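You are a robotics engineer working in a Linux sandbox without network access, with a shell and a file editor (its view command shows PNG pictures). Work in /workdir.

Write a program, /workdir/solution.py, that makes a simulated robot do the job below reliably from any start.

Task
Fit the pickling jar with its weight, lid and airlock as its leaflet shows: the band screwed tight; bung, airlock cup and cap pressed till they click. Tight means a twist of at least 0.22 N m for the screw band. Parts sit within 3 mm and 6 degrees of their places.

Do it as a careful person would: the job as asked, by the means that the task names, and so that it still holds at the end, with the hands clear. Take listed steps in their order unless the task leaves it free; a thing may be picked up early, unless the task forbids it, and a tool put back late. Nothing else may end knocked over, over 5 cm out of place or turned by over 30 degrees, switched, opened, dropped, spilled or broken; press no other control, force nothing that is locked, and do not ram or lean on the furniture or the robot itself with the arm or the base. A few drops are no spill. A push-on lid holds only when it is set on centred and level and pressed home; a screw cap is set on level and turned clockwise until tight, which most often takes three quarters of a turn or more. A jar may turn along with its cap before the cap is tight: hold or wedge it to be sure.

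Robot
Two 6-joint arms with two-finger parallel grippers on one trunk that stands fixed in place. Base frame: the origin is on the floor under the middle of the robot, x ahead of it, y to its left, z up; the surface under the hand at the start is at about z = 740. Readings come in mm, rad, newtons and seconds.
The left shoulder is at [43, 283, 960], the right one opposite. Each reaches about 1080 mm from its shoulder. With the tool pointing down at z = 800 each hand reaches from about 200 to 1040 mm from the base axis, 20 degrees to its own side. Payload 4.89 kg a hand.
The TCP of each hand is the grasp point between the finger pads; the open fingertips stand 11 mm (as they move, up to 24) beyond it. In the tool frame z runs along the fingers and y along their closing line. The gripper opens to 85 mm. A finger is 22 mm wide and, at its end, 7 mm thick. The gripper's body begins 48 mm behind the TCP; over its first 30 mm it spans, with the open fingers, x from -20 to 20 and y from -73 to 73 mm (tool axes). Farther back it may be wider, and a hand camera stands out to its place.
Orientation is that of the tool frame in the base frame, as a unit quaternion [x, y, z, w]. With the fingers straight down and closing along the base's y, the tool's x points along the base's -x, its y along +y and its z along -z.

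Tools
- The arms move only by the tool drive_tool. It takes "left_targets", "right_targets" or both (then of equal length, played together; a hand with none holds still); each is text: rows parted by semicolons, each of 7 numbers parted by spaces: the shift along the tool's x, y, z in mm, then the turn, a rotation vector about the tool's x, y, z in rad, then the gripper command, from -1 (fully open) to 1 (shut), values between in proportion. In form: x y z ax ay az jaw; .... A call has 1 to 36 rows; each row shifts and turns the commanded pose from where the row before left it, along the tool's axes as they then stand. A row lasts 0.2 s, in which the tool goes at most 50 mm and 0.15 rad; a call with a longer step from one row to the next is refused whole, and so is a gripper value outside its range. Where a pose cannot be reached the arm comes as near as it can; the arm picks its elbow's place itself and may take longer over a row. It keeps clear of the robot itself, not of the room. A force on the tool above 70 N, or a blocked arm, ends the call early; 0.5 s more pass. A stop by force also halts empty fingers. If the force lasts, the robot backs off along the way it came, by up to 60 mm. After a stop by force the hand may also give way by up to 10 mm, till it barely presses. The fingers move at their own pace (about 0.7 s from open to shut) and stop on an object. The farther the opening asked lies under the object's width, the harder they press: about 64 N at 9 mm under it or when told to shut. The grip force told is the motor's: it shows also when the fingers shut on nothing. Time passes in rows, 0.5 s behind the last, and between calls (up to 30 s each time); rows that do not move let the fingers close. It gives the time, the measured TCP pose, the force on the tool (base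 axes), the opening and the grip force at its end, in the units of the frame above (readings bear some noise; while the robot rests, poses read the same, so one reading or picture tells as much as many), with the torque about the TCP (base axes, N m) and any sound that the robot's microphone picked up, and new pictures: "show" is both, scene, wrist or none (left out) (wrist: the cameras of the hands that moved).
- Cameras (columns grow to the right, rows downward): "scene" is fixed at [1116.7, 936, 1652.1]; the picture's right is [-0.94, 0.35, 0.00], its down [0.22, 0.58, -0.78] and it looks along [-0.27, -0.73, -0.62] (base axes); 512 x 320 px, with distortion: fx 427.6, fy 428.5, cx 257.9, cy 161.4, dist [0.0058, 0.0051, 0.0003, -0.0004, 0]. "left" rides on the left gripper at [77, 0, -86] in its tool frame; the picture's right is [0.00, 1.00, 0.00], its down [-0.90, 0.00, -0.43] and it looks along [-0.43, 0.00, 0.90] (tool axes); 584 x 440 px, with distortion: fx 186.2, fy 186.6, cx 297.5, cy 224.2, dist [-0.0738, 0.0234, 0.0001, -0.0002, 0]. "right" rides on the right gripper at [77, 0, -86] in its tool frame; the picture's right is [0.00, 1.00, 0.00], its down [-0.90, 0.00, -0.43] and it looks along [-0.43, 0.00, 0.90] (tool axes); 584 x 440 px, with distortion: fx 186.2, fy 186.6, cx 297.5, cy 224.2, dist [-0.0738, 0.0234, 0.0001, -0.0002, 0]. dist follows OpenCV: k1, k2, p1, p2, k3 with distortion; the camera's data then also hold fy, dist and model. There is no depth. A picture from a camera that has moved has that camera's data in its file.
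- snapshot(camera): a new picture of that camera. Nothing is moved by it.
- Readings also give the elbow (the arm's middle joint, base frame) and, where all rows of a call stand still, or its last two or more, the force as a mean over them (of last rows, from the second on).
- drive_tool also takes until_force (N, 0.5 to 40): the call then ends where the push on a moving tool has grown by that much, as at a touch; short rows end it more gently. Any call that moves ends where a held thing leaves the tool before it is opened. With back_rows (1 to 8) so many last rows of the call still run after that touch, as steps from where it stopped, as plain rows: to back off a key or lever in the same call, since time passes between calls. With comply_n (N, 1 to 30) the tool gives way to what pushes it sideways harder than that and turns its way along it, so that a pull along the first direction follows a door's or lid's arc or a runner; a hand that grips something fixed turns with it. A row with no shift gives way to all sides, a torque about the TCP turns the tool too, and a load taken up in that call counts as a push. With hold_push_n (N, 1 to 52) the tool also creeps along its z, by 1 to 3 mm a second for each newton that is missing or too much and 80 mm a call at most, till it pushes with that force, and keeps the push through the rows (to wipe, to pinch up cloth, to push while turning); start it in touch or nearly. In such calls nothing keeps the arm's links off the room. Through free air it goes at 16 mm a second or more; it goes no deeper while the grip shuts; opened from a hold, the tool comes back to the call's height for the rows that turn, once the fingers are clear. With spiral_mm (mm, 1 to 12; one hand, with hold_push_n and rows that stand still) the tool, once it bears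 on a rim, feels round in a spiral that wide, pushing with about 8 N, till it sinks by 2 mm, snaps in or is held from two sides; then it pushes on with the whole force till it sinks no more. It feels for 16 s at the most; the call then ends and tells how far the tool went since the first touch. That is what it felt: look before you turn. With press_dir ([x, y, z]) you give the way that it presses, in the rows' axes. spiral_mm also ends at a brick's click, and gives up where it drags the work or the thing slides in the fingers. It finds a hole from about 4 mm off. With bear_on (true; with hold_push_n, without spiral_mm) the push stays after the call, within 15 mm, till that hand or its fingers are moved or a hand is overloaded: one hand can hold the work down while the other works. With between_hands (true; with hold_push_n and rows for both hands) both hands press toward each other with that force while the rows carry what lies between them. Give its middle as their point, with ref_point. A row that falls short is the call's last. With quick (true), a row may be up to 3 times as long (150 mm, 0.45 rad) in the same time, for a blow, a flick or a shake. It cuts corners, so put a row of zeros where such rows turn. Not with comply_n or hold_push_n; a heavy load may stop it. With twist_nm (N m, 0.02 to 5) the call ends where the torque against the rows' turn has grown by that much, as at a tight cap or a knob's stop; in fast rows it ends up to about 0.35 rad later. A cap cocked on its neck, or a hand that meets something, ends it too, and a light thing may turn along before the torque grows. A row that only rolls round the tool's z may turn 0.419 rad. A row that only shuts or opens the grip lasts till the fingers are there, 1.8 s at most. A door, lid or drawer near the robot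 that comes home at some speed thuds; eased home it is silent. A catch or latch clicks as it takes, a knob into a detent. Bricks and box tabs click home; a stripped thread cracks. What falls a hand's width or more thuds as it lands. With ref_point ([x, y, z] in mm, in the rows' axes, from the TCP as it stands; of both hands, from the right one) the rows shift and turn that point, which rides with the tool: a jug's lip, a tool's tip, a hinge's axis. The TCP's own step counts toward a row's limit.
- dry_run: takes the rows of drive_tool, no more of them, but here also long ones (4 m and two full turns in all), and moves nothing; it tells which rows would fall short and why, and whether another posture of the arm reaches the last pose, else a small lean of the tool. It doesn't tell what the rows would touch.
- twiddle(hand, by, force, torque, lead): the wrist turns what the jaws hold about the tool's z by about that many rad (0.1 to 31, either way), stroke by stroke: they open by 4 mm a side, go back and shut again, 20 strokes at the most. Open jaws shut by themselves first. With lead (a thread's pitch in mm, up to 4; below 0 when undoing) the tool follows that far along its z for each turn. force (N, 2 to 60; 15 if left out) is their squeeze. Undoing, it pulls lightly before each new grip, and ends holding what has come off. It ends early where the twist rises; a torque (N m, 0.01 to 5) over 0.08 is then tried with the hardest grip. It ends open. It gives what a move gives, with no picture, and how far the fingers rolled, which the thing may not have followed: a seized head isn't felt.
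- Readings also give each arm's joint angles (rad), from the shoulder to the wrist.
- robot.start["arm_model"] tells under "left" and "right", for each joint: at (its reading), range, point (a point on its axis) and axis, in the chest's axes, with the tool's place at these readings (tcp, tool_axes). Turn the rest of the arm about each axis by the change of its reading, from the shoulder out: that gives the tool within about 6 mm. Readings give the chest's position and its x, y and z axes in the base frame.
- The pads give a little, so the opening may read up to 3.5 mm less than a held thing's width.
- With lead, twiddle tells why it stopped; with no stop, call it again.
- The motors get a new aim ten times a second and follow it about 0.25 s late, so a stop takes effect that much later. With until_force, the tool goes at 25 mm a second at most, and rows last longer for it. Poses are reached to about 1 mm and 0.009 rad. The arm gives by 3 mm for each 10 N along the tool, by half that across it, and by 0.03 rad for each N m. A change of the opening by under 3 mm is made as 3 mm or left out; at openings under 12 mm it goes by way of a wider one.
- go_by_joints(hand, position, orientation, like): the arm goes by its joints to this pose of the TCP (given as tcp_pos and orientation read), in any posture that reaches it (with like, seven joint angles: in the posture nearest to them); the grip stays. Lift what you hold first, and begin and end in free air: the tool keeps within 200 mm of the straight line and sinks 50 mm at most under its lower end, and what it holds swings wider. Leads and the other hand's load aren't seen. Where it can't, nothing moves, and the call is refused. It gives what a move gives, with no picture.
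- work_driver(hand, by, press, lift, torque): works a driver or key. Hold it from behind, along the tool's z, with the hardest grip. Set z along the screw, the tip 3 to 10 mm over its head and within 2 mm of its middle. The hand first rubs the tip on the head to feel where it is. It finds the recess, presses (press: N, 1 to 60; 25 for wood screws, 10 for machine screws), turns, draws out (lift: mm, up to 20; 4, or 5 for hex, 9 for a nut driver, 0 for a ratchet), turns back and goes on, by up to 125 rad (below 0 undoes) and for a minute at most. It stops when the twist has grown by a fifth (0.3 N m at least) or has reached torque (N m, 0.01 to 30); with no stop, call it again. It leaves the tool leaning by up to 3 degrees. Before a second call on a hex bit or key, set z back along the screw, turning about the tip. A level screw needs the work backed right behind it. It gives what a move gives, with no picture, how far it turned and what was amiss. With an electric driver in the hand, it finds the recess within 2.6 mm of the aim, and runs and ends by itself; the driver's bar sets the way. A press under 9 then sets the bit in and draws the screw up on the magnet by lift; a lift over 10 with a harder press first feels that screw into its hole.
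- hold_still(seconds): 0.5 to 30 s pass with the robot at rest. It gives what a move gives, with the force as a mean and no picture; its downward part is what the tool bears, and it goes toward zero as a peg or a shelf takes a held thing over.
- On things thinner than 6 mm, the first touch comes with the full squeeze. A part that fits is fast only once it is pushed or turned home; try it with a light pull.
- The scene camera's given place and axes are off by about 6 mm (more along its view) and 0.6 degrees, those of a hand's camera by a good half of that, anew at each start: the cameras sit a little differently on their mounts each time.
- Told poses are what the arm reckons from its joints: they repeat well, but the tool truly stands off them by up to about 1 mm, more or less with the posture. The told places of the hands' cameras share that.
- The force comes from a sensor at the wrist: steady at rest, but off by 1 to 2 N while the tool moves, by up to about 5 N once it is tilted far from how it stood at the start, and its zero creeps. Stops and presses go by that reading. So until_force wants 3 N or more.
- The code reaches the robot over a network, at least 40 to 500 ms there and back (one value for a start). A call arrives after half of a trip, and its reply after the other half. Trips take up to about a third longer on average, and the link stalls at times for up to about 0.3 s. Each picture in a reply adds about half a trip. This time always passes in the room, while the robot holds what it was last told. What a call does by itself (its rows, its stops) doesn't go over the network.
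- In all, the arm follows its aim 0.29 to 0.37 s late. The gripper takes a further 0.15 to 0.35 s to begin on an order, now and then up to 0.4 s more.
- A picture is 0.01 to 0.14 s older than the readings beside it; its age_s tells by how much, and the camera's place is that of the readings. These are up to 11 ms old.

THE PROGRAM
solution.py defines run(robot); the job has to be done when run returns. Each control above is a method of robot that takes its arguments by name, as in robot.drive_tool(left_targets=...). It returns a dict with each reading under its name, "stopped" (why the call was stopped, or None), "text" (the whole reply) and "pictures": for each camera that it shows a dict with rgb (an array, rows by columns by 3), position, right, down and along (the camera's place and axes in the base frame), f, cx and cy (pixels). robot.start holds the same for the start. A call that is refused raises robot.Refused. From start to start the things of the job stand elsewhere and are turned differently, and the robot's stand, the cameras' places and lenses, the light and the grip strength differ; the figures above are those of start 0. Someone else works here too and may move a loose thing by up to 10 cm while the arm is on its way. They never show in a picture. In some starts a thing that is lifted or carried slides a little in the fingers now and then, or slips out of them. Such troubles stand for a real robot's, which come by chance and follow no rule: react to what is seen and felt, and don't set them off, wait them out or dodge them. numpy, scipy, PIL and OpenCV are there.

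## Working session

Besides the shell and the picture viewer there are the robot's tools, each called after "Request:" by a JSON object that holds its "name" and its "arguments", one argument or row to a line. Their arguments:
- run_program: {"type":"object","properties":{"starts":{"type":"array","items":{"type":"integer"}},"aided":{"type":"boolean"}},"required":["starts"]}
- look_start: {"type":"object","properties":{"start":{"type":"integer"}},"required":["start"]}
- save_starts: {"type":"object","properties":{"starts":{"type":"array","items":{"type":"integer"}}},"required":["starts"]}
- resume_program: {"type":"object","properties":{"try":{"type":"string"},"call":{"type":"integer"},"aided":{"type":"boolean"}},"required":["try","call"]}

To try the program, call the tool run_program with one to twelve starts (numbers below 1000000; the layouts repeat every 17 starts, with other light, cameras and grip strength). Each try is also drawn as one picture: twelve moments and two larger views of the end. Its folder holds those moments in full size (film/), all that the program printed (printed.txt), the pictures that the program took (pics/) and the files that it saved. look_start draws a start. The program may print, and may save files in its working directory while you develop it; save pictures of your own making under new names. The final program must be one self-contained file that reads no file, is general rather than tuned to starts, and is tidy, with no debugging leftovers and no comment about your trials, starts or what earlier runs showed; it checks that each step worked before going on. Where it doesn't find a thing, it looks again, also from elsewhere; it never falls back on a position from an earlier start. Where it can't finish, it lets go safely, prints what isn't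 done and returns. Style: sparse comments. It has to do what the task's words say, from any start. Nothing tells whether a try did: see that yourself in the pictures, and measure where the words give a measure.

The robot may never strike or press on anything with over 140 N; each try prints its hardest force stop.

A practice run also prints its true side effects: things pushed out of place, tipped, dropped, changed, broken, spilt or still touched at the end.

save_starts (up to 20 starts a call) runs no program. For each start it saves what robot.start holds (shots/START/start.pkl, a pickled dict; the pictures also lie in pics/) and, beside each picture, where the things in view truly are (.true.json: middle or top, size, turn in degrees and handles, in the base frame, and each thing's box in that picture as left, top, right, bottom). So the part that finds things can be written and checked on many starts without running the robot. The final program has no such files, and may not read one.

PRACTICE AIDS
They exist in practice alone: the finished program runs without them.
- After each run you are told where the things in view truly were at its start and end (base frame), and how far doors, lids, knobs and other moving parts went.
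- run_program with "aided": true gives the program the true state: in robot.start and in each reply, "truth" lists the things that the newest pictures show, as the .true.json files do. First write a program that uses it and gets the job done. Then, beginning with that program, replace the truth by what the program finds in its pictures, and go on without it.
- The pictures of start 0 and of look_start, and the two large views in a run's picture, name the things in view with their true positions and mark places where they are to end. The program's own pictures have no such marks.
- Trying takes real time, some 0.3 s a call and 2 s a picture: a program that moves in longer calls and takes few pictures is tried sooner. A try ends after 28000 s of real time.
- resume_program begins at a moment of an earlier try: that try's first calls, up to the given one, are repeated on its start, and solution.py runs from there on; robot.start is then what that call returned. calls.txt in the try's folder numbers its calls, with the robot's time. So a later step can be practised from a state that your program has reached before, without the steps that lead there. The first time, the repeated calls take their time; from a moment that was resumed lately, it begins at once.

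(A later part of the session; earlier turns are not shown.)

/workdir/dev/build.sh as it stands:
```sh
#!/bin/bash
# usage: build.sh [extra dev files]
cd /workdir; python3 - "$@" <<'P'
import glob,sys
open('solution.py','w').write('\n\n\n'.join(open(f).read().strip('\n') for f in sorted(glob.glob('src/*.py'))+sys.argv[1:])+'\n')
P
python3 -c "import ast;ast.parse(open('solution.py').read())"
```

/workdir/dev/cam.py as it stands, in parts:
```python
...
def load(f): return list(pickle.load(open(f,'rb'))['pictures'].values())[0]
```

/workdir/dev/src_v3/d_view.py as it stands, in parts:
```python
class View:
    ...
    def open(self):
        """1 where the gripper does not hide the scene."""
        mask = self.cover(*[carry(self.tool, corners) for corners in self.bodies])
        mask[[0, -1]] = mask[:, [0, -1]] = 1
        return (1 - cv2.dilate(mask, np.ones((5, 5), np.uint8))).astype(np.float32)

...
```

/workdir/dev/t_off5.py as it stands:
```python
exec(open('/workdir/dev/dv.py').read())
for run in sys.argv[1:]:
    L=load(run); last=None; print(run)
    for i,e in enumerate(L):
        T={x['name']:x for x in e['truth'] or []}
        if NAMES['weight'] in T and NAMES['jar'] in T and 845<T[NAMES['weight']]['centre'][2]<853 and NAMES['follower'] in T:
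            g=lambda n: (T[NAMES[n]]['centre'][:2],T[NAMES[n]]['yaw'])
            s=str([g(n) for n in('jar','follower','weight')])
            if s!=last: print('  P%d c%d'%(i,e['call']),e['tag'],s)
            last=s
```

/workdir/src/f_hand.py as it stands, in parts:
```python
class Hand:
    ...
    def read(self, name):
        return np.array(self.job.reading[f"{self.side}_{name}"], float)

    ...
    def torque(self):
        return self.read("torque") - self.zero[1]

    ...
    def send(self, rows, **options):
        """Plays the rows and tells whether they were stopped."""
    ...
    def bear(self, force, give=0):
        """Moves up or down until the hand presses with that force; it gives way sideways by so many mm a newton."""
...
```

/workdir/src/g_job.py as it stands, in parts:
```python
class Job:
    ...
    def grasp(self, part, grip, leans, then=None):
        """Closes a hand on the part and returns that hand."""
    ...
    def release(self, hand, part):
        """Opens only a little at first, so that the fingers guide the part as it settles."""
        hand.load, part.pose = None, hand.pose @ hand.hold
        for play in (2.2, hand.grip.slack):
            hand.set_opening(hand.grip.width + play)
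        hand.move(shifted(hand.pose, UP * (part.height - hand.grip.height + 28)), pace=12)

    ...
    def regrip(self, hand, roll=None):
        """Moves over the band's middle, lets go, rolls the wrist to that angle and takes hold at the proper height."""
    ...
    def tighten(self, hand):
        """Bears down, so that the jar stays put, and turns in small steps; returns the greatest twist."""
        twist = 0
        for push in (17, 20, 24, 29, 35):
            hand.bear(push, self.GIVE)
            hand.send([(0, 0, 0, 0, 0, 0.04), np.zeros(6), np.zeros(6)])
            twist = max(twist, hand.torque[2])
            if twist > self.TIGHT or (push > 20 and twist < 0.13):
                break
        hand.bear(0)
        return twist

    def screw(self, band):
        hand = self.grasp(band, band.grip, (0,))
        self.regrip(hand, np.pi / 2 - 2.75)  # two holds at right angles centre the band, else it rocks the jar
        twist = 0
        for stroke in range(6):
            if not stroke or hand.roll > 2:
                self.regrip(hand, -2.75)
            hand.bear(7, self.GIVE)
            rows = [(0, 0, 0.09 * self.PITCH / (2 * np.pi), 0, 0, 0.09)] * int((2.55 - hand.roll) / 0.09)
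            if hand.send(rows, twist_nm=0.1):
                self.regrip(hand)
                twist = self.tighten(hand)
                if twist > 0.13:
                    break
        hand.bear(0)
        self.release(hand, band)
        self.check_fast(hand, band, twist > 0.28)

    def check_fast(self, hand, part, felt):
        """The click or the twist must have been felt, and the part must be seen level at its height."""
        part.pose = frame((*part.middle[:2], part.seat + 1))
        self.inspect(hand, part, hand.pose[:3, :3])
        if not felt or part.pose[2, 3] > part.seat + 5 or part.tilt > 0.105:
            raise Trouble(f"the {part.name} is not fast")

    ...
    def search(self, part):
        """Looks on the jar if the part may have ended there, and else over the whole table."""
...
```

```bash
cd /workdir; export OMP_NUM_THREADS=1 OPENBLAS_NUM_THREADS=1; for r in 023_start545 023_start555 024_start567; do echo $r; awk '/FITTED lid/{p=1} p{print} / screw /{if(p&&/^  c/)exit}' runs/$r/log.txt | grep -v "travel\|^   M\|match" | tail -26 | cut -c1-150; python3 dev/t_off5.py $r | sed -n 1,9p; done
```

```text
023_start545
  c239 417.7 r move<set_on [680.  -63.6 914.8] F [ 0.1  0.3 -0.7] T0.00 w58.8/39 q-0.72  
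P77 c240 417.7 r over band ([680.0, -64.0, 898.0], 0, [890.0, 907.0]) 
   held 0.00 0.76 [680.  -63.5 898.1] tilt 0 ERR [0.  0.5 0.1] 0
  c241 419.1 r move<settle<set_on [681.  -64.  907.2] F [0.3 0.5 0. ] T0.01 w58.8/39 q-0.71  
  c242 420.1 r move<settle<set_on [680.4 -64.8 906.9] F [ 0.2  0.3 -0.2] T0.01 w58.8/39 q-0.71  
  c243 421.2 r move<settle<set_on [680.3 -63.1 906.4] F [ 0.   0.1 -0.4] T0.00 w58.8/39 q-0.72  
  c244 422.2 r move<settle<set_on [680.6 -64.7 906.5] F [ 0.   0.2 -0.4] T0.01 w58.8/39 q-0.72  
  c245 425.2 r shift<set_on [680.5 -63.8 893.6] F [-0.3  2.2  0.2] T0.00 w58.8/39 q-0.72 stopped in row 11 (right hand): the forc 
  c246 426.9 r set_opening<release<set_on [680.2 -64.5 893.7] F [0.1 0.2 0. ] T0.01 w60.5/0 q-0.72  
  c247 428.3 r set_opening<release<set_on [680.2 -64.5 893.7] F [0.  0.3 0.1] T0.00 w69.7/0 q-0.72  
  c248 429.8 r move<release<set_on [680.4 -64.6 927.8] F [ 0.3  0.2 -0.1] T0.00 w69.7/0 q-0.72  
P78 c250 431.3 r inspect band ([681.0, -64.0, 877.0], 0, [869.0, 885.0]) 
P79 c252 433.0 r inspect band ([681.0, -64.0, 877.0], 0, [869.0, 885.0]) 
   insp 2 band [680.2 -62.9 877.2] tilt 0 ERR [-0.8  1.1  0.2] 0 mz -6.5
  c253 434.8 r set_opening<reach_for<grasp [743.5 -26.7 925.2] F [-0.3  0.2 -0.3] T0.00 w69.7/0 q-0.70  
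P80 c255 436.9 r inspect band ([681.0, -64.0, 877.0], 0, [869.0, 885.0]) 
P81 c257 438.7 r inspect band ([681.0, -64.0, 877.0], 0, [869.0, 885.0]) 
   insp 2 band [680.2 -63.  877.6] tilt 0 ERR [-0.8  1.   0.6] 0 mz -6.5
  c259 442.2 r grasp<screw [680.2 -62.6 908.8] F [-0.1  0.5 -0.2] T0.01 w69.7/0 q-0.01  
P82 c260 442.2 r approach band ([681.0, -64.0, 877.0], 0, [869.0, 885.0]) 
  c261 444.7 r grasp<screw [680.5 -62.9 894.4] F [-0.2  0.2  0.3] T0.01 w69.7/0 q-0.02  
  c262 445.7 r move<settle<grasp [679.9 -63.7 893.6] F [0.2 0.2 0.1] T0.01 w69.7/0 q-0.01  
  c263 446.8 r move<settle<grasp [680.5 -62.8 893.3] F [0.  0.2 0. ] T0.01 w69.7/0 q-0.01  
  c264 448.4 r set_opening<close_on<grasp [680.6 -63.1 893.6] F [ 0.6 -1.6  0.8] T0.00 w58.8/40 q-0.02  
  c265 449.5 r shift<bear<screw [680.6 -63.1 893.5] F [-0.9 -1.3  6.4] T-0.01 w58.8/41 q-0.02  
  c266 458.8 r screw [680.7 -63.  892.1] F [-1.7 -1.8  8.3] T0.05 w58.8/40 q2.50  
023_start545
  P35 c101 inspect weight [([682.0, -64.0], -108.0), ([681.0, -63.0], -48.0), ([680.0, -65.0], -121.0)]
  P40 c131 inspect weight [([682.0, -64.0], -108.0), ([681.0, -64.0], -49.0), ([681.0, -65.0], -122.0)]
  P78 c250 inspect band [([681.0, -64.0], -108.0), ([679.0, -63.0], -49.0), ([678.0, -63.0], -122.0)]
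  P83 c300 inspect band [([680.0, -64.0], -112.0), ([679.0, -63.0], -52.0), ([678.0, -62.0], -125.0)]
  P92 c332 inspect bung [([680.0, -64.0], -112.0), ([679.0, -63.0], -52.0), ([677.0, -63.0], -125.0)]
  P96 c352 inspect bung [([680.0, -64.0], -112.0), ([679.0, -64.0], -52.0), ([677.0, -63.0], -125.0)]
  P101 c370 inspect cup [([680.0, -64.0], -112.0), ([679.0, -63.0], -51.0), ([678.0, -63.0], -125.0)]
023_start555
P56 c184 362.5 r inspect lid ([740.0, -27.0, 879.0], 0, [869.0, 890.0]) 
   insp 2 lid [740.8 -27.9 879.5] tilt 0 ERR [ 0.8 -0.9  0.5] 0 mz 0.5
  c186 367.0 r move<set_on [741.8 -27.8 914.9] F [-0.2 -0.9 -0.2] T-0.03 w58.9/52 q1.75  
P57 c187 367.0 r over band ([741.0, -27.0, 899.0], 0, [891.0, 907.0]) 
   held 0.00 0.80 [741.8 -27.5 898.4] tilt 0 ERR [ 0.8 -0.5 -0.6] 0
  c188 369.4 r move<settle<set_on [740.1 -27.9 906.6] F [ 0.1  0.6 -0.3] T-0.02 w58.9/52 q1.75  
  c189 370.9 r move<settle<set_on [740.9 -28.7 905.8] F [-0.4 -0.7  0.1] T-0.03 w58.9/52 q1.74  
  c190 372.4 r move<settle<set_on [740.7 -28.3 906.7] F [-0.2 -0.1  0. ] T-0.04 w58.9/52 q1.74  
  c191 375.8 r shift<set_on [740.2 -28.5 893.2] F [-0.4  0.1  0.2] T-0.02 w58.9/52 q1.74 stopped in row 11 (right hand): the forc 
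  c192 377.9 r set_opening<release<set_on [740.9 -27.7 893.5] F [ 0.  -0.4  0.1] T-0.03 w60.8/0 q1.74  
  c193 379.8 r set_opening<release<set_on [740.9 -27.7 893.5] F [ 0.1 -0.1  0.1] T-0.04 w69.8/0 q1.74  
  c194 381.7 r move<release<set_on [740.9 -28.  927.8] F [0.  0.1 0.4] T-0.07 w69.8/0 q1.74  
P58 c196 383.6 r inspect band ([740.0, -27.0, 877.0], 0, [869.0, 885.0]) 
P59 c198 386.3 r inspect band ([740.0, -27.0, 877.0], 0, [869.0, 885.0]) 
   insp 2 band [741.1 -27.9 876.5] tilt 0 ERR [ 1.1 -0.9 -0.5] 0 mz 0.5
  c199 389.0 r set_opening<reach_for<grasp [716.1 -95.7 925.7] F [ 0.5 -0.2  0. ] T-0.05 w69.8/0 q1.67  
P60 c201 391.1 r inspect band ([740.0, -27.0, 877.0], 0, [869.0, 885.0]) 
P61 c203 393.8 r inspect band ([740.0, -27.0, 877.0], 0, [869.0, 885.0]) 
   insp 2 band [741.1 -27.7 876.9] tilt 0 ERR [ 1.1 -0.7 -0.1] 0 mz 0.5
  c205 399.0 r grasp<screw [740.8 -28.2 908.8] F [0.  0.1 0.3] T0.00 w69.8/0 q0.70  
P62 c206 399.0 r approach band ([740.0, -27.0, 877.0], 0, [869.0, 885.0]) 
  c207 402.6 r grasp<screw [741.2 -26.9 893.4] F [-0.5 -0.1  0.1] T-0.03 w69.8/0 q0.70  
  c208 404.1 r move<settle<grasp [741.  -27.9 893.1] F [0.1 0.3 0.2] T-0.05 w69.8/0 q0.70  
  c209 406.2 r set_opening<close_on<grasp [741.  -27.5 893.5] F [0.5 0.9 0.9] T-0.05 w58.9/51 q0.70  
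  c210 407.9 r shift<bear<screw [741.  -27.4 893.5] F [-1.  -0.5  8. ] T-0.06 w58.9/51 q0.70  
  c211 415.9 r screw [740.1 -27.7 892.8] F [-5.8 -0.7 10.6] T0.00 w58.9/50 q2.50  
023_start555
  P35 c101 inspect weight [([740.0, -27.0], 68.0), ([740.0, -29.0], 101.0), ([741.0, -30.0], -167.0)]
  P40 c131 inspect weight [([740.0, -27.0], 68.0), ([740.0, -28.0], 101.0), ([740.0, -28.0], -167.0)]
  P58 c196 inspect band [([740.0, -27.0], 68.0), ([741.0, -28.0], 101.0), ([742.0, -28.0], -167.0)]
  P63 c243 inspect band [([743.0, -29.0], 54.0), ([744.0, -30.0], 87.0), ([745.0, -31.0], 179.0)]
  P77 c288 held bung [([744.0, -30.0], 54.0), ([745.0, -30.0], 87.0), ([746.0, -31.0], 179.0)]
  P78 c291 inspect lid [([744.0, -30.0], 54.0), ([744.0, -30.0], 87.0), ([745.0, -31.0], 179.0)]
  P170 c610 inspect cap [([744.0, -30.0], 54.0), ([744.0, -30.0], 87.0), ([746.0, -31.0], 179.0)]
024_start567
  c205 310.5 r move<set_on [652.1 -38.3 914.7] F [-0.6 -0.2 -0.6] T-0.01 w58.8/48 q0.73  
P60 c206 310.5 r over band ([652.0, -38.0, 899.0], 1, [890.0, 907.0]) 
   held 0.00 0.71 [652.6 -38.6 898.6] tilt 0 ERR [ 0.6 -0.6 -0.4] -1
  c207 311.7 r move<settle<set_on [652.8 -38.2 906.1] F [-0.1 -0.3  0.5] T0.01 w58.8/47 q0.73  
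  c208 312.7 r move<settle<set_on [652.7 -38.2 905.9] F [-0.1 -0.1  0.2] T0.01 w58.8/48 q0.73  
  c209 315.6 r shift<set_on [652.2 -38.5 893.2] F [-0.3  0.1  0.4] T0.00 w58.8/47 q0.73 stopped in row 11 (right hand): the forc 
  c210 317.2 r set_opening<release<set_on [652.2 -38.5 893.2] F [-0.3 -0.3  0.5] T0.00 w60.5/0 q0.73  
  c211 318.6 r set_opening<release<set_on [652.2 -38.5 893.2] F [-0.3 -0.1  0.4] T0.00 w69.7/0 q0.73  
  c212 320.0 r move<release<set_on [651.7 -38.7 926.9] F [ 0.  -0.3 -0.6] T-0.02 w69.7/0 q0.73  
P61 c214 321.4 r inspect band ([652.0, -38.0, 877.0], 0, [869.0, 885.0]) 
P62 c216 323.1 r inspect band ([652.0, -38.0, 877.0], 0, [869.0, 885.0]) 
   insp 2 band [652.7 -38.5 877.4] tilt 0 ERR [ 0.7 -0.5  0.4] 0 mz 1.7
  c217 324.6 r set_opening<reach_for<grasp [698.6 -95.3 924.7] F [-0.2  0.1 -0.2] T-0.01 w69.7/0 q0.63  
P63 c219 327.4 r inspect band ([652.0, -38.0, 877.0], 0, [869.0, 885.0]) 
P64 c221 329.1 r inspect band ([652.0, -38.0, 877.0], 0, [869.0, 885.0]) 
   insp 2 band [652.6 -38.1 876.7] tilt 0 ERR [ 0.6 -0.1 -0.3] 0 mz 1.7
  c223 332.4 r grasp<screw [652.9 -38.3 907.9] F [ 0.  -0.3  0.3] T0.00 w69.7/0 q-0.84  
P65 c224 332.4 r approach band ([652.0, -38.0, 877.0], 0, [869.0, 885.0]) 
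  c225 334.8 r grasp<screw [652.  -38.5 892.9] F [ 0.1 -0.2  0.5] T0.00 w69.7/0 q-0.84  
  c226 335.8 r move<settle<grasp [653.5 -38.  892.9] F [-0.2 -0.1  0.4] T-0.01 w69.7/0 q-0.84  
  c227 336.8 r move<settle<grasp [652.  -38.5 893.6] F [0.3 0.  0.3] T0.00 w69.7/0 q-0.84  
  c228 337.7 r move<settle<grasp [652.8 -37.2 892.9] F [-0.1 -0.3 -0.2] T-0.01 w69.7/0 q-0.84  
  c229 338.7 r move<settle<grasp [653.  -38.1 892.6] F [ 0.  -0.3  0.3] T0.00 w69.7/0 q-0.84  
  c230 340.3 r set_opening<close_on<grasp [652.5 -38.2 893.2] F [-1.3  2.2  0.2] T0.01 w58.8/48 q-0.83  
  c231 341.5 r shift<bear<screw [652.5 -38.  893.1] F [-2.4  2.6  6.2] T0.01 w58.8/48 q-0.83  
  c232 349.5 r screw [652.2 -39.1 890.9] F [-3.  -1.1 10. ] T0.03 w58.8/47 q2.40  
024_start567
  P35 c105 inspect weight [([651.0, -40.0], 64.0), ([650.0, -42.0], 19.0), ([650.0, -42.0], 107.0)]
  P40 c129 inspect weight [([651.0, -40.0], 68.0), ([651.0, -40.0], 19.0), ([651.0, -40.0], 107.0)]
  P59 c201 over band [([653.0, -38.0], 68.0), ([652.0, -40.0], 19.0), ([652.0, -40.0], 107.0)]
  P61 c214 inspect band [([652.0, -38.0], 68.0), ([651.0, -40.0], 19.0), ([651.0, -40.0], 107.0)]
  P66 c256 inspect band [([653.0, -38.0], 62.0), ([653.0, -39.0], 13.0), ([653.0, -39.0], 101.0)]
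```

```bash
cd /workdir; export OMP_NUM_THREADS=1 OPENBLAS_NUM_THREADS=1; for r in 023_start545 023_start555 024_start567; do echo $r; awk '/FITTED weight/{p=1} p{print} /FITTED lid/{exit}' runs/$r/log.txt | grep -v "travel\|^   M\|match" | tail -17 | cut -c1-150; done; sed -n 108,123p src/b_parts.py
cat > dev/t_off7.py <<'E'
import sys,glob,re,pickle,os,numpy as np
for f in sorted(sum([glob.glob(f'/workdir/runs/{p}*/log.pkl') for p in sys.argv[1:]],[])):
    L=pickle.load(open(f,'rb')); out=[]; last=None
    for i,e in enumerate(L):
        T={x['name']:x for x in e['truth'] or []}
        if e['tag'].split()[-1] in('weight','lid','band') and 'pickling jar' in T:
            s=tuple(T['pickling jar']['centre'][:2])
            if last and s!=last: out.append('%s P%d %d,%d'%(e['tag'],i,s[0]-last[0],s[1]-last[1]))
            last=s
    print(f.split('/')[-2],out)
E
python3 dev/t_off7.py 023 024 028
```

```text
023_start545
P63 c189 348.0 r held lid ([701.0, -312.0, 757.0], 0, [746.0, 767.0]) 
  c190 350.0 r move<pick<fetch [ 701.4 -311.2  827.3] F [ 0.1 -0.1 -0.1] T-0.01 w26.5/37 q-0.22  
P64 c192 354.1 r inspect jar ([682.0, -64.0, 807.0], 0, [740.0, 875.0]) 
P65 c194 355.9 r inspect jar ([682.0, -64.0, 807.0], 0, [740.0, 875.0]) 
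   insp 2 jar [680.9 -63.3 807.5] tilt 0 ERR [-1.1  0.7  0.5] 0 mz -6.4
  c196 359.2 r move<set_on [680.8 -63.2 923. ] F [0.1 0.2 0.1] T0.02 w26.5/37 q-0.72  
P66 c197 359.2 r over lid ([681.0, -63.0, 897.0], 0, [887.0, 908.0]) 
   held 0.00 0.75 [680.7 -63.  897.3] tilt 0 ERR [-0.3 -0.   0.3] 0
  c198 360.6 r move<settle<set_on [680.8 -63.  915. ] F [0.3 0.3 0.1] T0.03 w26.5/37 q-0.72  
  c199 363.2 r shift<set_on [681.  -63.4 905.2] F [0.1 0.  1. ] T0.00 w26.5/38 q-0.72 stopped in row 9 (right hand): the force 
  c200 364.9 r set_opening<release<set_on [681.  -63.4 905.2] F [ 0.3 -0.1  0.4] T0.00 w29.6/0 q-0.72  
  c201 366.4 r set_opening<release<set_on [681.  -63.4 905.2] F [ 0.2 -0.1  0.3] T0.00 w37.7/0 q-0.72  
  c202 367.8 r move<release<set_on [680.8 -63.4 937.8] F [ 0.   0.1 -0.2] T0.00 w37.7/0 q-0.72  
P67 c204 369.3 r inspect lid ([681.0, -64.0, 879.0], 0, [869.0, 890.0]) 
P68 c206 371.1 r inspect lid ([681.0, -64.0, 879.0], 0, [869.0, 890.0]) 
   insp 2 lid [680.3 -63.2 880.1] tilt 0 ERR [-0.7  0.8  1.1] 0 mz -6.4
FITTED lid 371.1
023_start555
P47 c150 296.9 r inspect jar ([740.0, -27.0, 807.0], 0, [740.0, 875.0]) 
   insp 2 jar [740.7 -27.7 807.5] tilt 0 ERR [ 0.7 -0.7  0.5] 0 mz 0.5
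  c152 301.6 r move<set_on [741.3 -28.3 922.5] F [ 0.9 -0.1 -0.1] T-0.02 w25.7/55 q1.23  
P48 c153 301.6 r over lid ([740.0, -27.0, 897.0], 0, [887.0, 908.0]) 
   held 0.00 0.69 [741.1 -28.  897.2] tilt 0 ERR [ 1.1 -1.   0.2] 0
  c154 304.2 r move<settle<set_on [739.9 -28.2 914.6] F [ 0.4 -0.2  0.8] T-0.02 w25.7/56 q1.23  
  c155 305.7 r move<settle<set_on [741.4 -28.4 914.9] F [-0.3 -0.2 -0.4] T-0.03 w25.7/55 q1.22  
  c156 307.2 r move<settle<set_on [741.  -27.7 914.9] F [ 0.6 -0.4 -0.2] T-0.05 w25.7/56 q1.22  
  c157 308.6 r move<settle<set_on [741.  -27.6 915. ] F [ 0.6 -0.2 -0.6] T-0.06 w25.7/55 q1.22  
  c158 311.7 r shift<set_on [741.  -28.5 904.9] F [ 0.4 -0.5  0.7] T-0.03 w25.7/55 q1.22 stopped in row 9 (right hand): the force 
  c159 313.6 r set_opening<release<set_on [741.  -28.4 904.9] F [ 0.3 -0.2  0.1] T-0.02 w28.8/0 q1.23  
  c160 315.4 r set_opening<release<set_on [741.  -28.4 904.9] F [ 0.5 -0.3 -0.1] T-0.02 w37.5/0 q1.23  
  c161 317.4 r move<release<set_on [740.8 -28.4 937.1] F [0.4 0.2 0. ] T-0.07 w37.5/0 q1.23  
P49 c163 319.4 r inspect lid ([740.0, -27.0, 879.0], 0, [869.0, 890.0]) 
P50 c165 322.1 r inspect lid ([740.0, -27.0, 879.0], 0, [869.0, 890.0]) 
   insp 2 lid [740.8 -27.6 879.6] tilt 0 ERR [ 0.8 -0.6  0.6] 0 mz 0.5
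FITTED lid 322.1
024_start567
  c147 241.4 r move<pick<fetch [ 673.4 -184.5  825.9] F [ 0.1  0.1 -0.8] T-0.01 w26.9/47 q0.69  
P46 c149 243.4 r inspect jar ([651.0, -40.0, 807.0], 0, [740.0, 875.0]) 
P47 c151 245.1 r inspect jar ([651.0, -40.0, 807.0], 0, [740.0, 875.0]) 
   insp 2 jar [652.  -40.  807.5] tilt 0 ERR [1.  0.  0.5] 0 mz 1.7
  c153 247.9 r move<set_on [652.5 -40.4 922.8] F [-0.6  0.3  0.2] T0.00 w26.9/48 q0.73  
P48 c154 247.9 r over lid ([651.0, -40.0, 897.0], 0, [887.0, 908.0]) 
   held 0.00 0.78 [652.4 -40.5 897.4] tilt 0 ERR [ 1.4 -0.5  0.4] 0
  c155 249.1 r move<settle<set_on [651.7 -39.6 914.8] F [ 0.  -0.4  0.4] T0.00 w26.9/48 q0.73  
  c156 250.1 r move<settle<set_on [651.8 -39.7 914.9] F [-0.3 -0.3  0.4] T0.00 w26.9/47 q0.73  
  c157 252.9 r shift<set_on [652.4 -39.2 905.1] F [ 0.  -0.2  1.1] T0.01 w26.9/48 q0.73 stopped in row 9 (right hand): the force 
  c158 254.5 r set_opening<release<set_on [652.4 -39.2 905.1] F [-0.1 -0.1  0.4] T0.02 w28.6/0 q0.73  
  c159 255.7 r set_opening<release<set_on [652.4 -39.2 905.1] F [ 0.2 -0.1  0.5] T0.01 w37.7/0 q0.73  
  c160 257.1 r move<release<set_on [651.8 -39.2 937.4] F [-0.3 -0.2 -0.1] T-0.02 w37.7/0 q0.73  
P49 c162 258.5 r inspect lid ([651.0, -39.0, 879.0], 0, [869.0, 890.0]) 
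P50 c164 260.2 r inspect lid ([651.0, -39.0, 879.0], 0, [869.0, 890.0]) 
   insp 2 lid [652.3 -39.5 879.8] tilt 0 ERR [ 1.3 -0.5  0.8] 0 mz 1.7
FITTED lid 260.2

def make_parts():
    """The jar, then its parts in the leaflet's order."""
    return [
        Part("jar", (0.04, -0.58, 0.06),
             [(0, 0), (45, 0), (45, 88), (26.5, 112), (26.5, 135), (23.5, 135), (23.5, 112), (42, 88), (0, 88)],
             clear=True),
        Part("follower", (-0.42, -0.65, -0.1), [(0, 0), (22, 0), (22, 3), (5, 3), (5, 40.5), (0, 40.5)],
             832, 875, 837, Grip(10, 35.5, 5.5, 6), Grip(44, 1.5, 7)),
        Part("weight", (0.05, -0.02, -0.25), [(7.3, 0), (21, 0), (21, 26), (7.3, 26)],
             836, 875, 866, Grip(42, 21.5, 4.5), Grip(42, 2, 7)),
        Part("lid", (0.02, -0.03, 0.2),
             [(7.8, 6), (18.3, 6), (18.3, 0), (22, 0), (22, 6), (26.5, 6), (26.5, 8.3),
              (13.3, 8.3), (13.3, 21), (7.8, 21)],
             869, 875, 872, Grip(26.6, 16.5, 4.5), Grip(53, 7, 5), least=0.57),
        Part("band", (0.17, -0.45, -0.45), [(27, 0), (29.2, 0), (29.2, 16), (19.8, 16), (19.8, 14), (27, 14)],
023_start544 ['inspect weight P89 0,-1', 'inspect band P130 1,0']
023_start545 ['inspect band P78 -1,0', 'inspect band P83 -1,0']
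023_start546 ['inspect band P63 0,1']
023_start547 ['inspect weight P60 1,-1', 'inspect band P79 0,1', 'inspect band P84 1,0']
023_start548 ['inspect weight P87 -1,0']
023_start553 ['inspect weight P80 0,-1', 'inspect band P98 0,1', 'inspect band P103 1,-1']
023_start554 ['inspect band P84 1,1']
023_start555 ['inspect band P63 3,-2', 'inspect lid P78 1,-1']
023_start558 ['inspect band P83 0,1']
023_start560 ['inspect band P87 1,1']
024_start561 ['inspect band P79 -1,0', 'inspect band P84 1,-1']
024_start566 ['inspect band P95 0,1', 'inspect band P100 1,0']
024_start567 ['over band P59 2,2', 'inspect band P61 -1,0', 'inspect band P66 1,0']
024_start568 ['inspect weight P74 0,-1', 'inspect band P97 1,-1']
024_start569 ['inspect band P64 0,1']
024_start573 ['inspect band P58 -1,-1', 'inspect band P63 1,1']
024_start574 ['inspect band P67 0,1']
024_start576 ['inspect weight P40 -1,0']
028_start663 ['inspect band P63 1,1']
028_start664 ['inspect band P69 2,1']
028_start666 ['inspect weight P40 1,-1', 'inspect band P78 -1,1', 'inspect band P83 1,3']
028_start668 ['inspect weight P40 0,-1', 'inspect band P63 0,2']
028_start670 ['inspect weight P40 -1,0', 'inspect band P77 0,-1', 'inspect band P82 0,1']
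028_start674 ['inspect weight P40 -1,0', 'inspect band P68 1,0']
```

```bash
cd /workdir; for r in runs/019* runs/023* runs/024* runs/028*; do [ -f $r/log.txt ] || continue; echo "$(basename $r) $(awk '/FITTED lid/{p=1} /FITTED band/{p=0} p' $r/log.txt | grep ' shift<set_on' | sed 's/.*\] F/F/; s/ T.*//' | tr '\n' ' ') close $(awk '/FITTED lid/{p=1} /FITTED band/{p=0} p' $r/log.txt | grep 'close_on<grasp' | tail -1| sed 's/.*\] F/F/; s/ T.*//' | tr '\n' ' ')"; done | grep "F \[" | head -40
```

```text
019_start408 F [-0.1 -0.9 -0.1]  close F [ 1.3 -1.1  0.4] 
019_start409 F [ 0.  -0.1  0.9]  close F [-0.1 -0.6  0. ] 
019_start410 F [-0.5 -0.5 -0.7] F [-0.1  1.5 -0.6]  close F [-2.4 -0.6 -0.1] 
019_start411 F [-0.5 -0.2  1.1] F [-0.2  0.1  0. ] F [ 0.4 -0.7  0.3]  close F [-2.1 -0.7  0.3] 
019_start412 F [-1.3 -0.7 -0.2]  close F [-1.2 -1.9  0.5] 
019_start413 F [-1.1 -0.2  0.1]  close F [0.3 0.7 0.5] 
019_start416 F [-0.5  0.3  0.6] F [-1.  -0.9  1.1]  close F [-1.5 -0.4  0.7] 
019_start417 F [ 0.4 -0.7 -0.8] F [ 0.  -0.8 -0.5]  close F [-0.1 -0.6  1.2] 
019_start418 F [ 0.1 -0.4 -0.2] F [-0.1  0.1  0.3]  close F [ 1.2 -2.8 -0.7] 
019_start421 F [1.9 1.1 1.5]  close F [1.6 2.9 2. ] 
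019_start423 F [ 1.2  1.2 -2.1]  close F [1.  0.7 1.3] 
019_start424 F [-0.5 -0.7  0.6] F [-0.5  1.4  0.3]  close F [-1.6 -1.7  1.1] 
023_start544 F [ 0.4 -0.5  1.1]  close F [ 2.7 -1.2  0.8] 
023_start545 F [ 0.9 -0.6 -1. ] F [ 0.6 -0.6 -0.1] F [-0.3  2.2  0.2]  close F [ 0.6 -1.6  0.8] 
023_start546 F [-0.6 -0.6  1.2]  close F [-0.4  1.   2. ] 
023_start547 F [0.5 0.5 0.7]  close F [-0.1  0.7  0.6] 
023_start548 F [-1.4  1.1  0. ]  close F [0.8 1.7 1.2] 
023_start553 F [-0.5  1.1  1.1]  close F [-0.9  3.4  1.1] 
023_start554 F [ 1.  -0.3  0.9]  close F [-0.8  0.2  1.1] 
023_start555 F [-0.4  0.1  0.2]  close F [0.5 0.9 0.9] 
023_start558 F [ 1.  -0.4 -0.2] F [0.6 0.  0.9] F [ 0.4 -0.1  0.3]  close F [ 1.6 -2.1  1. ] 
023_start560 F [0.7 1.  1. ]  close F [-1.2 -0.2  2.1] 
024_start561 F [ 0.7  0.4 -0.4] F [ 1.5  1.4 -0.1]  close F [0.4 0.  0.2] 
024_start566 F [ 0.9 -0.2  1.4]  close F [-1.2  1.4  0.2] 
024_start567 F [ 0.   0.1 -0.3] F [ 0.3 -0.1 -0.3] F [-0.1 -0.4  0.2] F [-0.3  0.1  0.4]  close F [-1.3  2.2  0.2] 
024_start568 F [ 2.3 -0.2  0.2]  close F [0.8 1.2 0.8] 
024_start569 F [-0.7  0.4 -1.5] F [-1.2  1.5  0. ]  close F [ 0.2  1.1 -0.2] 
024_start573 F [ 0.6 -0.1  1. ]  close F [-0.9 -2.3  1.9] 
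024_start574 F [-0.1 -0.9  0.2] F [ 0.3 -0.3  0.6] F [-0.4  0.3  0.1]  close F [ 0.1 -0.5  0.9] 
024_start576 F [-1.   2.   0.6]  close F [-0.5 -1.8  0.7] 
028_start663 F [0.4 0.5 1. ]  close F [ 0.8 -0.4  1.7] 
028_start664 F [-0.8  0.4  1.4] F [-0.3  0.  -0.3] F [-1.1  0.2 -0.3] F [-0.8 -1.2  1.7] F [-1.1 -1.8  0.7]  close F [-1.9 -2.8  1.5] 
028_start666 F [ 0.4 -0.6  0.5] F [0.7 0.  1.4] F [0.  0.3 0.9]  close F [-0.3  0.6  1.4] 
028_start668 F [-0.4  0.3  0. ]  close F [ 0.3 -0.4  0.5] 
028_start670 F [ 0.3 -0.5 -0.4] F [-0.8  0.4  0.3]  close F [-0.1  0.5  0.9] 
028_start674 F [-0.1  0.   1.1]  close F [0.9 2.4 0.8] 
```

```bash
cd /workdir; python3 - <<'E'
p='src/g_job.py'; s=open(p).read()
old=s[s.index('    def screw(self'):s.index('    def check_fast')]
new='''    def screw(self, band):
        hand = self.grasp(band, band.grip, (0,))
        for roll in (np.pi / 2 - 2.75, -2.75):  # holds at right angles centre the band; off centre it rocks the jar
            self.regrip(hand, roll)
        twist, row = 0, (0, 0, 0.09 * self.PITCH / (2 * np.pi), 0, 0, 0.09)
        for _ in range(10):
            if hand.roll > 2:
                self.regrip(hand, -2.75)
            hand.bear(7, self.GIVE)
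            if hand.send([row] * min(int((2.55 - hand.roll) / 0.09), 36), twist_nm=0.1) or hand.torque[2] > 0.11:
                self.regrip(hand)
                twist = self.tighten(hand)
                if twist > 0.13:
                    break
        hand.bear(0)
        self.release(hand, band)
        self.check_fast(hand, band, twist > 0.28)

'''
s=s.replace(old,new).replace("for push in (17, 20, 24, 29, 35):","for push in (17, 17, 20, 24, 29, 35):")
open(p,'w').write(s)
E
diff dev/src_v3/g_job.py src/g_job.py; diff dev/src_v3/f_hand.py src/f_hand.py; awk 'length>120' src/*.py; dev/build.sh dev/am.py dev/exp4.py
for r in runs/023* runs/024* runs/028*; do [ -f $r/log.txt ] && python3 - $r <<'E'
import re,sys
T=[l for l in open(sys.argv[1]+'/log.txt') if l.startswith('  c')]; tot=0
for a,b in zip(T,T[1:]):
    if re.match(r'  c\d+ \S+ \w screw ',b):
        q=lambda l: float(re.search(r' q(\S+)',l).group(1)); tot+=abs(q(b)-q(a))
print('%.2f'%tot,end=' ')
E
done
```

```text
4c4
<     TIGHT, PITCH = 0.36, 4
---
>     TIGHT, PITCH, GIVE = 0.36, 4, 0.33
329c329
<         pose = hand.pose @ turned(np.copysign(np.pi / 2, -hand.arm.inward * hand.joints[5]))
---
>         pose = hand.pose @ turned(np.copysign(np.pi / 2, -hand.roll))
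396,398c396,398
<     def regrip(self, hand, turn):
<         """Lets go of the band, turns the wrist and takes hold again at the proper height."""
<         hand.bear(0)
---
>     def regrip(self, hand, roll=None):
>         """Moves over the band's middle, lets go, rolls the wrist to that angle and takes hold at the proper height."""
>         hand.bear(0, self.GIVE)
401c401,402
<         hand.send([(0, 0, 0, 0, 0, turn / 16)] * (16 if turn else 0))
---
>         if roll is not None:
>             hand.send([(0, 0, 0, 0, 0, (roll - hand.roll) / 16)] * 16)
408,409c409,410
<         for push in (17, 17, 17, 23, 29, 35):
<             hand.bear(push)
---
>         for push in (17, 17, 20, 24, 29, 35):
>             hand.bear(push, self.GIVE)
412c413
<             if twist > self.TIGHT or (push > 17 and twist < 0.13):
---
>             if twist > self.TIGHT or (push > 20 and twist < 0.13):
419,427c420,428
<         twist = 0
<         for _ in range(6):
<             at = hand.arm.inward * hand.joints[5]
<             if at > 2:
<                 self.regrip(hand, -2.75 - at)
<                 at = -2.75
<             hand.bear(7)
<             if hand.send([(0, 0, 0.09 * self.PITCH / (2 * np.pi), 0, 0, 0.09)] * int((2.55 - at) / 0.09), twist_nm=0.1):
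<                 self.regrip(hand, 0)
---
>         for roll in (np.pi / 2 - 2.75, -2.75):  # holds at right angles centre the band; off centre it rocks the jar
>             self.regrip(hand, roll)
>         twist, row = 0, (0, 0, 0.09 * self.PITCH / (2 * np.pi), 0, 0, 0.09)
>         for _ in range(10):
>             if hand.roll > 2:
>                 self.regrip(hand, -2.75)
>             hand.bear(7, self.GIVE)
>             if hand.send([row] * min(int((2.55 - hand.roll) / 0.09), 36), twist_nm=0.1) or hand.torque[2] > 0.11:
>                 self.regrip(hand)
26a27,30
>     def roll(self):
>         return self.arm.inward * self.joints[5]
> 
>     @property
87,88c91,92
<     def bear(self, force):
<         """Moves up or down until the hand presses with that force."""
---
>     def bear(self, force, give=0):
>         """Moves up or down until the hand presses with that force; it gives way sideways by so many mm a newton."""
91,92c95,97
<             missing = force - self.force[2]
<             if abs(missing) < 1.5 + force / 10 or (missing > 0 and self.pose[2, 3] < floor):
---
>             missing, aside = force - self.force[2], give * self.force[:2]
>             done = abs(missing) < 1.5 + force / 10 or (missing > 0 and self.pose[2, 3] < floor)
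>             if done and norm(aside) < 0.7:
94c99
<             self.shift(-0.48 * missing * UP, 3)
---
>             self.shift((*aside, 0 if done else -0.48 * missing), 3)
8.07 7.91 7.90 7.92 7.92 0.00 7.98 7.93 8.04 0.00 7.91 7.92 7.94 7.93 7.93 7.97 8.03 7.90 7.92 7.91 7.91 8.02 8.01 7.95 7.93 7.95 
```

Request:
{"name": "resume_program", "arguments": {
  "try": "029_start690",
  "call": 218,
  "aided": true
}}

```text
start 690: the program ran to its end; ended at 379 s after 40 calls; force stops 0; side effects: none; picture: runs/032_start690/film.png
truly, at the start (base frame, mm): pickling jar middle [762.0, -29.0, 807.0], turned 154.0 degrees; pickle follower middle [798.0, -183.0, 766.0], turned -61.0 degrees; stone weight middle [733.0, -292.0, 759.0], turned 175.0 degrees; pickling lid middle [723.0, -183.0, 756.0], turned 90.0 degrees; airlock bell middle [738.0, 182.0, 766.0], turned -98.0 degrees; screw band middle [817.0, -277.0, 754.0], turned 0.0 degrees; rubber bung middle [690.0, 220.0, 756.0], turned 36.0 degrees; airlock cup middle [895.0, 166.0, 757.0], turned -4.0 degrees; airlock cap middle [810.0, 203.0, 752.0], turned -34.0 degrees; pickling leaflet middle [534.0, 17.0, 873.0], turned 90.0 degrees; airlock tray middle [770.0, 185.0, 751.0], turned 89.0 degrees; jar lid tray middle [770.0, -230.0, 746.0], turned 90.0 degrees
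truly, at the end (base frame, mm): pickling jar middle [763.0, -27.0, 807.0], turned 153.0 degrees; pickle follower middle [764.0, -27.0, 852.0], turned -51.0 degrees; stone weight middle [764.0, -27.0, 849.0], turned -162.0 degrees; pickling lid middle [764.0, -27.0, 879.0], turned 106.0 degrees; airlock bell middle [738.0, 182.0, 766.0], turned -98.0 degrees; screw band middle [763.0, -27.0, 872.0], turned -75.0 degrees; rubber bung middle [690.0, 220.0, 756.0], turned 36.0 degrees; airlock cup middle [895.0, 166.0, 757.0], turned -4.0 degrees; airlock cap middle [810.0, 203.0, 752.0], turned -34.0 degrees; pickling leaflet middle [534.0, 17.0, 873.0], turned 90.0 degrees; jar lid tray middle [770.0, -230.0, 746.0], turned 90.0 degrees; airlock tray middle [770.0, 185.0, 751.0], turned 89.0 degrees
306 bear [764.6 -26.5 892.9] [-0.1 -0.5  2.4] T-0.05 q0.17  
307 bear [764.6 -26.5 892.9] [ 0.1 -0.3  0.5] T-0.04 q0.17  
308 set_op [764.  -27.4 892.8] [-0.1  0.  -0.3] T0.00 q0.17  
309 regrip [764.  -27.2 890.2] [-0.1 -0.5  0.2] T0.00 q0.17  
313 regrip [764.5 -26.8 889.9] [-0.3 -0.3 -0.2] T0.01 q-1.18  
315 set_op [763.8 -26.7 890.2] [-2.8 -0.2  0.7] T0.00 q-1.18  
316 bear [763.2 -26.6 890.4] [-2.2 -0.3 -0.1] T0.00 q-1.18  
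317 set_op [763.2 -26.6 890.4] [-0.1 -0.1  0. ] T0.00 q-1.18  
318 regrip [763.1 -26.6 890.3] [-0.4 -0.1  0.2] T0.00 q-1.18  
322 regrip [763.2 -26.4 889.9] [0.1 0.1 0. ] T0.00 q-2.75  
324 set_op [763.2 -26.8 890.1] [-0.5 -1.4  0.4] T-0.01 q-2.75  
325 bear [763.2 -26.8 890.1] [-1.  -1.5  5.7] T-0.01 q-2.75  
336 screw [762.6 -26.7 888.2] [-4.6 -0.8  9.4] T0.04 q0.49  [([764 -27 807] 153) ([764 -27 875] -165)]
337 bear [762.5 -26.7 888.2] [0.8 0.  7.4] T0.05 q0.49  
342 screw [762.6 -26.8 886.8] [3.6 1.3 8.7] T0.04 q2.47  [([763 -27 808] 153) ([763 -27 874] 81)]
344 bear [762.8 -26.8 886.8] [2.3 0.7 1.4] T0.02 q2.47  
344 bear [762.8 -26.7 886.8] [-0.3 -1.4  2.6] T0.01 q2.47  
345 bear [762.9 -26.8 886.8] [-1.8  1.5  0.8] T0.01 q2.47  
346 bear [762.9 -26.7 886.8] [-0.7 -0.2  0.3] T-0.01 q2.47  
348 set_op [762.9 -26.7 886.8] [-0.6 -0.5 -0.1] T0.01 q2.47  
349 regrip [762.9 -26.8 890.3] [ 0.  -0.1 -0.6] T-0.01 q2.47  
352 regrip [762.8 -26.6 890.3] [-0.4 -0.4  0.3] T-0.01 q-2.75  
354 set_op [762.8 -27.  890.5] [-0.4 -1.9  0.5] T0.00 q-2.75  
355 bear [762.8 -27.  890.5] [-1.  -1.4  6.3] T0.00 q-2.75  
364 screw [762.9 -26.3 888.9] [-0.4  1.   0.1] T-0.13 q-0.05 stopped in row 32 [([763 -27 807] 154) ([763 -27 872] -73)]
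366 set_op [762.9 -26.3 889. ] [-0.2 -0.2 -0.4] T0.00 q-0.06  
367 regrip [762.8 -26.6 889.9] [-0.1 -0.7 -0.4] T0.00 q-0.06  
368 set_op [762.9 -26.6 890.1] [-0.3 -0.7 -0.2] T0.00 q-0.06  
370 bear [762.9 -26.6 890.1] [-3.5 -2.1 14.6] T0.01 q-0.06  
371 bear [762.8 -26.6 890.1] [-1.1 -0.1 15.7] T0.03 q-0.06  
372 tighte [762.8 -26.6 890.1] [-0.6 -0.3 14.7] T0.37 q-0.04  [([763 -27 807] 154) ([763 -27 872] -75)]
373 bear [762.7 -26.8 890.1] [2.  0.9 2.1] T0.10 q-0.02  
374 bear [762.6 -26.9 890.1] [2.4 1.8 0. ] T0.02 q-0.02  
376 set_op [761.8 -27.5 890.2] [ 0.  -0.1 -0.4] T0.01 q-0.02  
377 set_op [761.8 -27.5 890.2] [ 0.2 -0.1 -0.2] T0.01 q-0.02  
379 move [761.8 -27.5 923.7] [-0.1  0.  -0.1] T0.00 q-0.02  
FAST True
```

```bash
cd /workdir; python3 - <<'E'
p='src/g_job.py'; s=open(p).read()
s=s.replace('''                break
        hand.bear(0)
        return twist
''','''                break
        return twist
''').replace('''        hand.bear(0)
        self.release(hand, band)''','''        hand.bear(0, self.GIVE)
        self.release(hand, band)''')
open(p,'w').write(s)
E
dev/build.sh; cp solution.py dev/v4_solution.py; diff dev/v3_solution.py solution.py | grep -c '^[<>]'; python3 -m pyflakes solution.py 2>&1 | head; sed -n '/def regrip/,/def check_fast/p' solution.py
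```

```text
55
python3.13: No module named pyflakes
    def regrip(self, hand, roll=None):
        """Moves over the band's middle, lets go, rolls the wrist to that angle and takes hold at the proper height."""
        hand.bear(0, self.GIVE)
        hand.set_opening(self.band.grip.width + 10)
        hand.shift(UP * (self.band.seat + 2 - (hand.pose @ hand.hold)[2, 3]), 10)
        if roll is not None:
            hand.send([(0, 0, 0, 0, 0, (roll - hand.roll) / 16)] * 16)
        hand.tare()
        hand.set_opening(self.band.grip.width - 10)

    def tighten(self, hand):
        """Bears down, so that the jar stays put, and turns in small steps; returns the greatest twist."""
        twist = 0
        for push in (17, 17, 20, 24, 29, 35):
            hand.bear(push, self.GIVE)
            hand.send([(0, 0, 0, 0, 0, 0.04), np.zeros(6), np.zeros(6)])
            twist = max(twist, hand.torque[2])
            if twist > self.TIGHT or (push > 20 and twist < 0.13):
                break
        return twist

    def screw(self, band):
        hand = self.grasp(band, band.grip, (0,))
        for roll in (np.pi / 2 - 2.75, -2.75):  # holds at right angles centre the band; off centre it rocks the jar
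            self.regrip(hand, roll)
        twist, row = 0, (0, 0, 0.09 * self.PITCH / (2 * np.pi), 0, 0, 0.09)
        for _ in range(10):
            if hand.roll > 2:
                self.regrip(hand, -2.75)
            hand.bear(7, self.GIVE)
            if hand.send([row] * min(int((2.55 - hand.roll) / 0.09), 36), twist_nm=0.1) or hand.torque[2] > 0.11:
                self.regrip(hand)
                twist = self.tighten(hand)
                if twist > 0.13:
                    break
        hand.bear(0, self.GIVE)
        self.release(hand, band)
        self.check_fast(hand, band, twist > 0.28)

    def check_fast(self, hand, part, felt):
```

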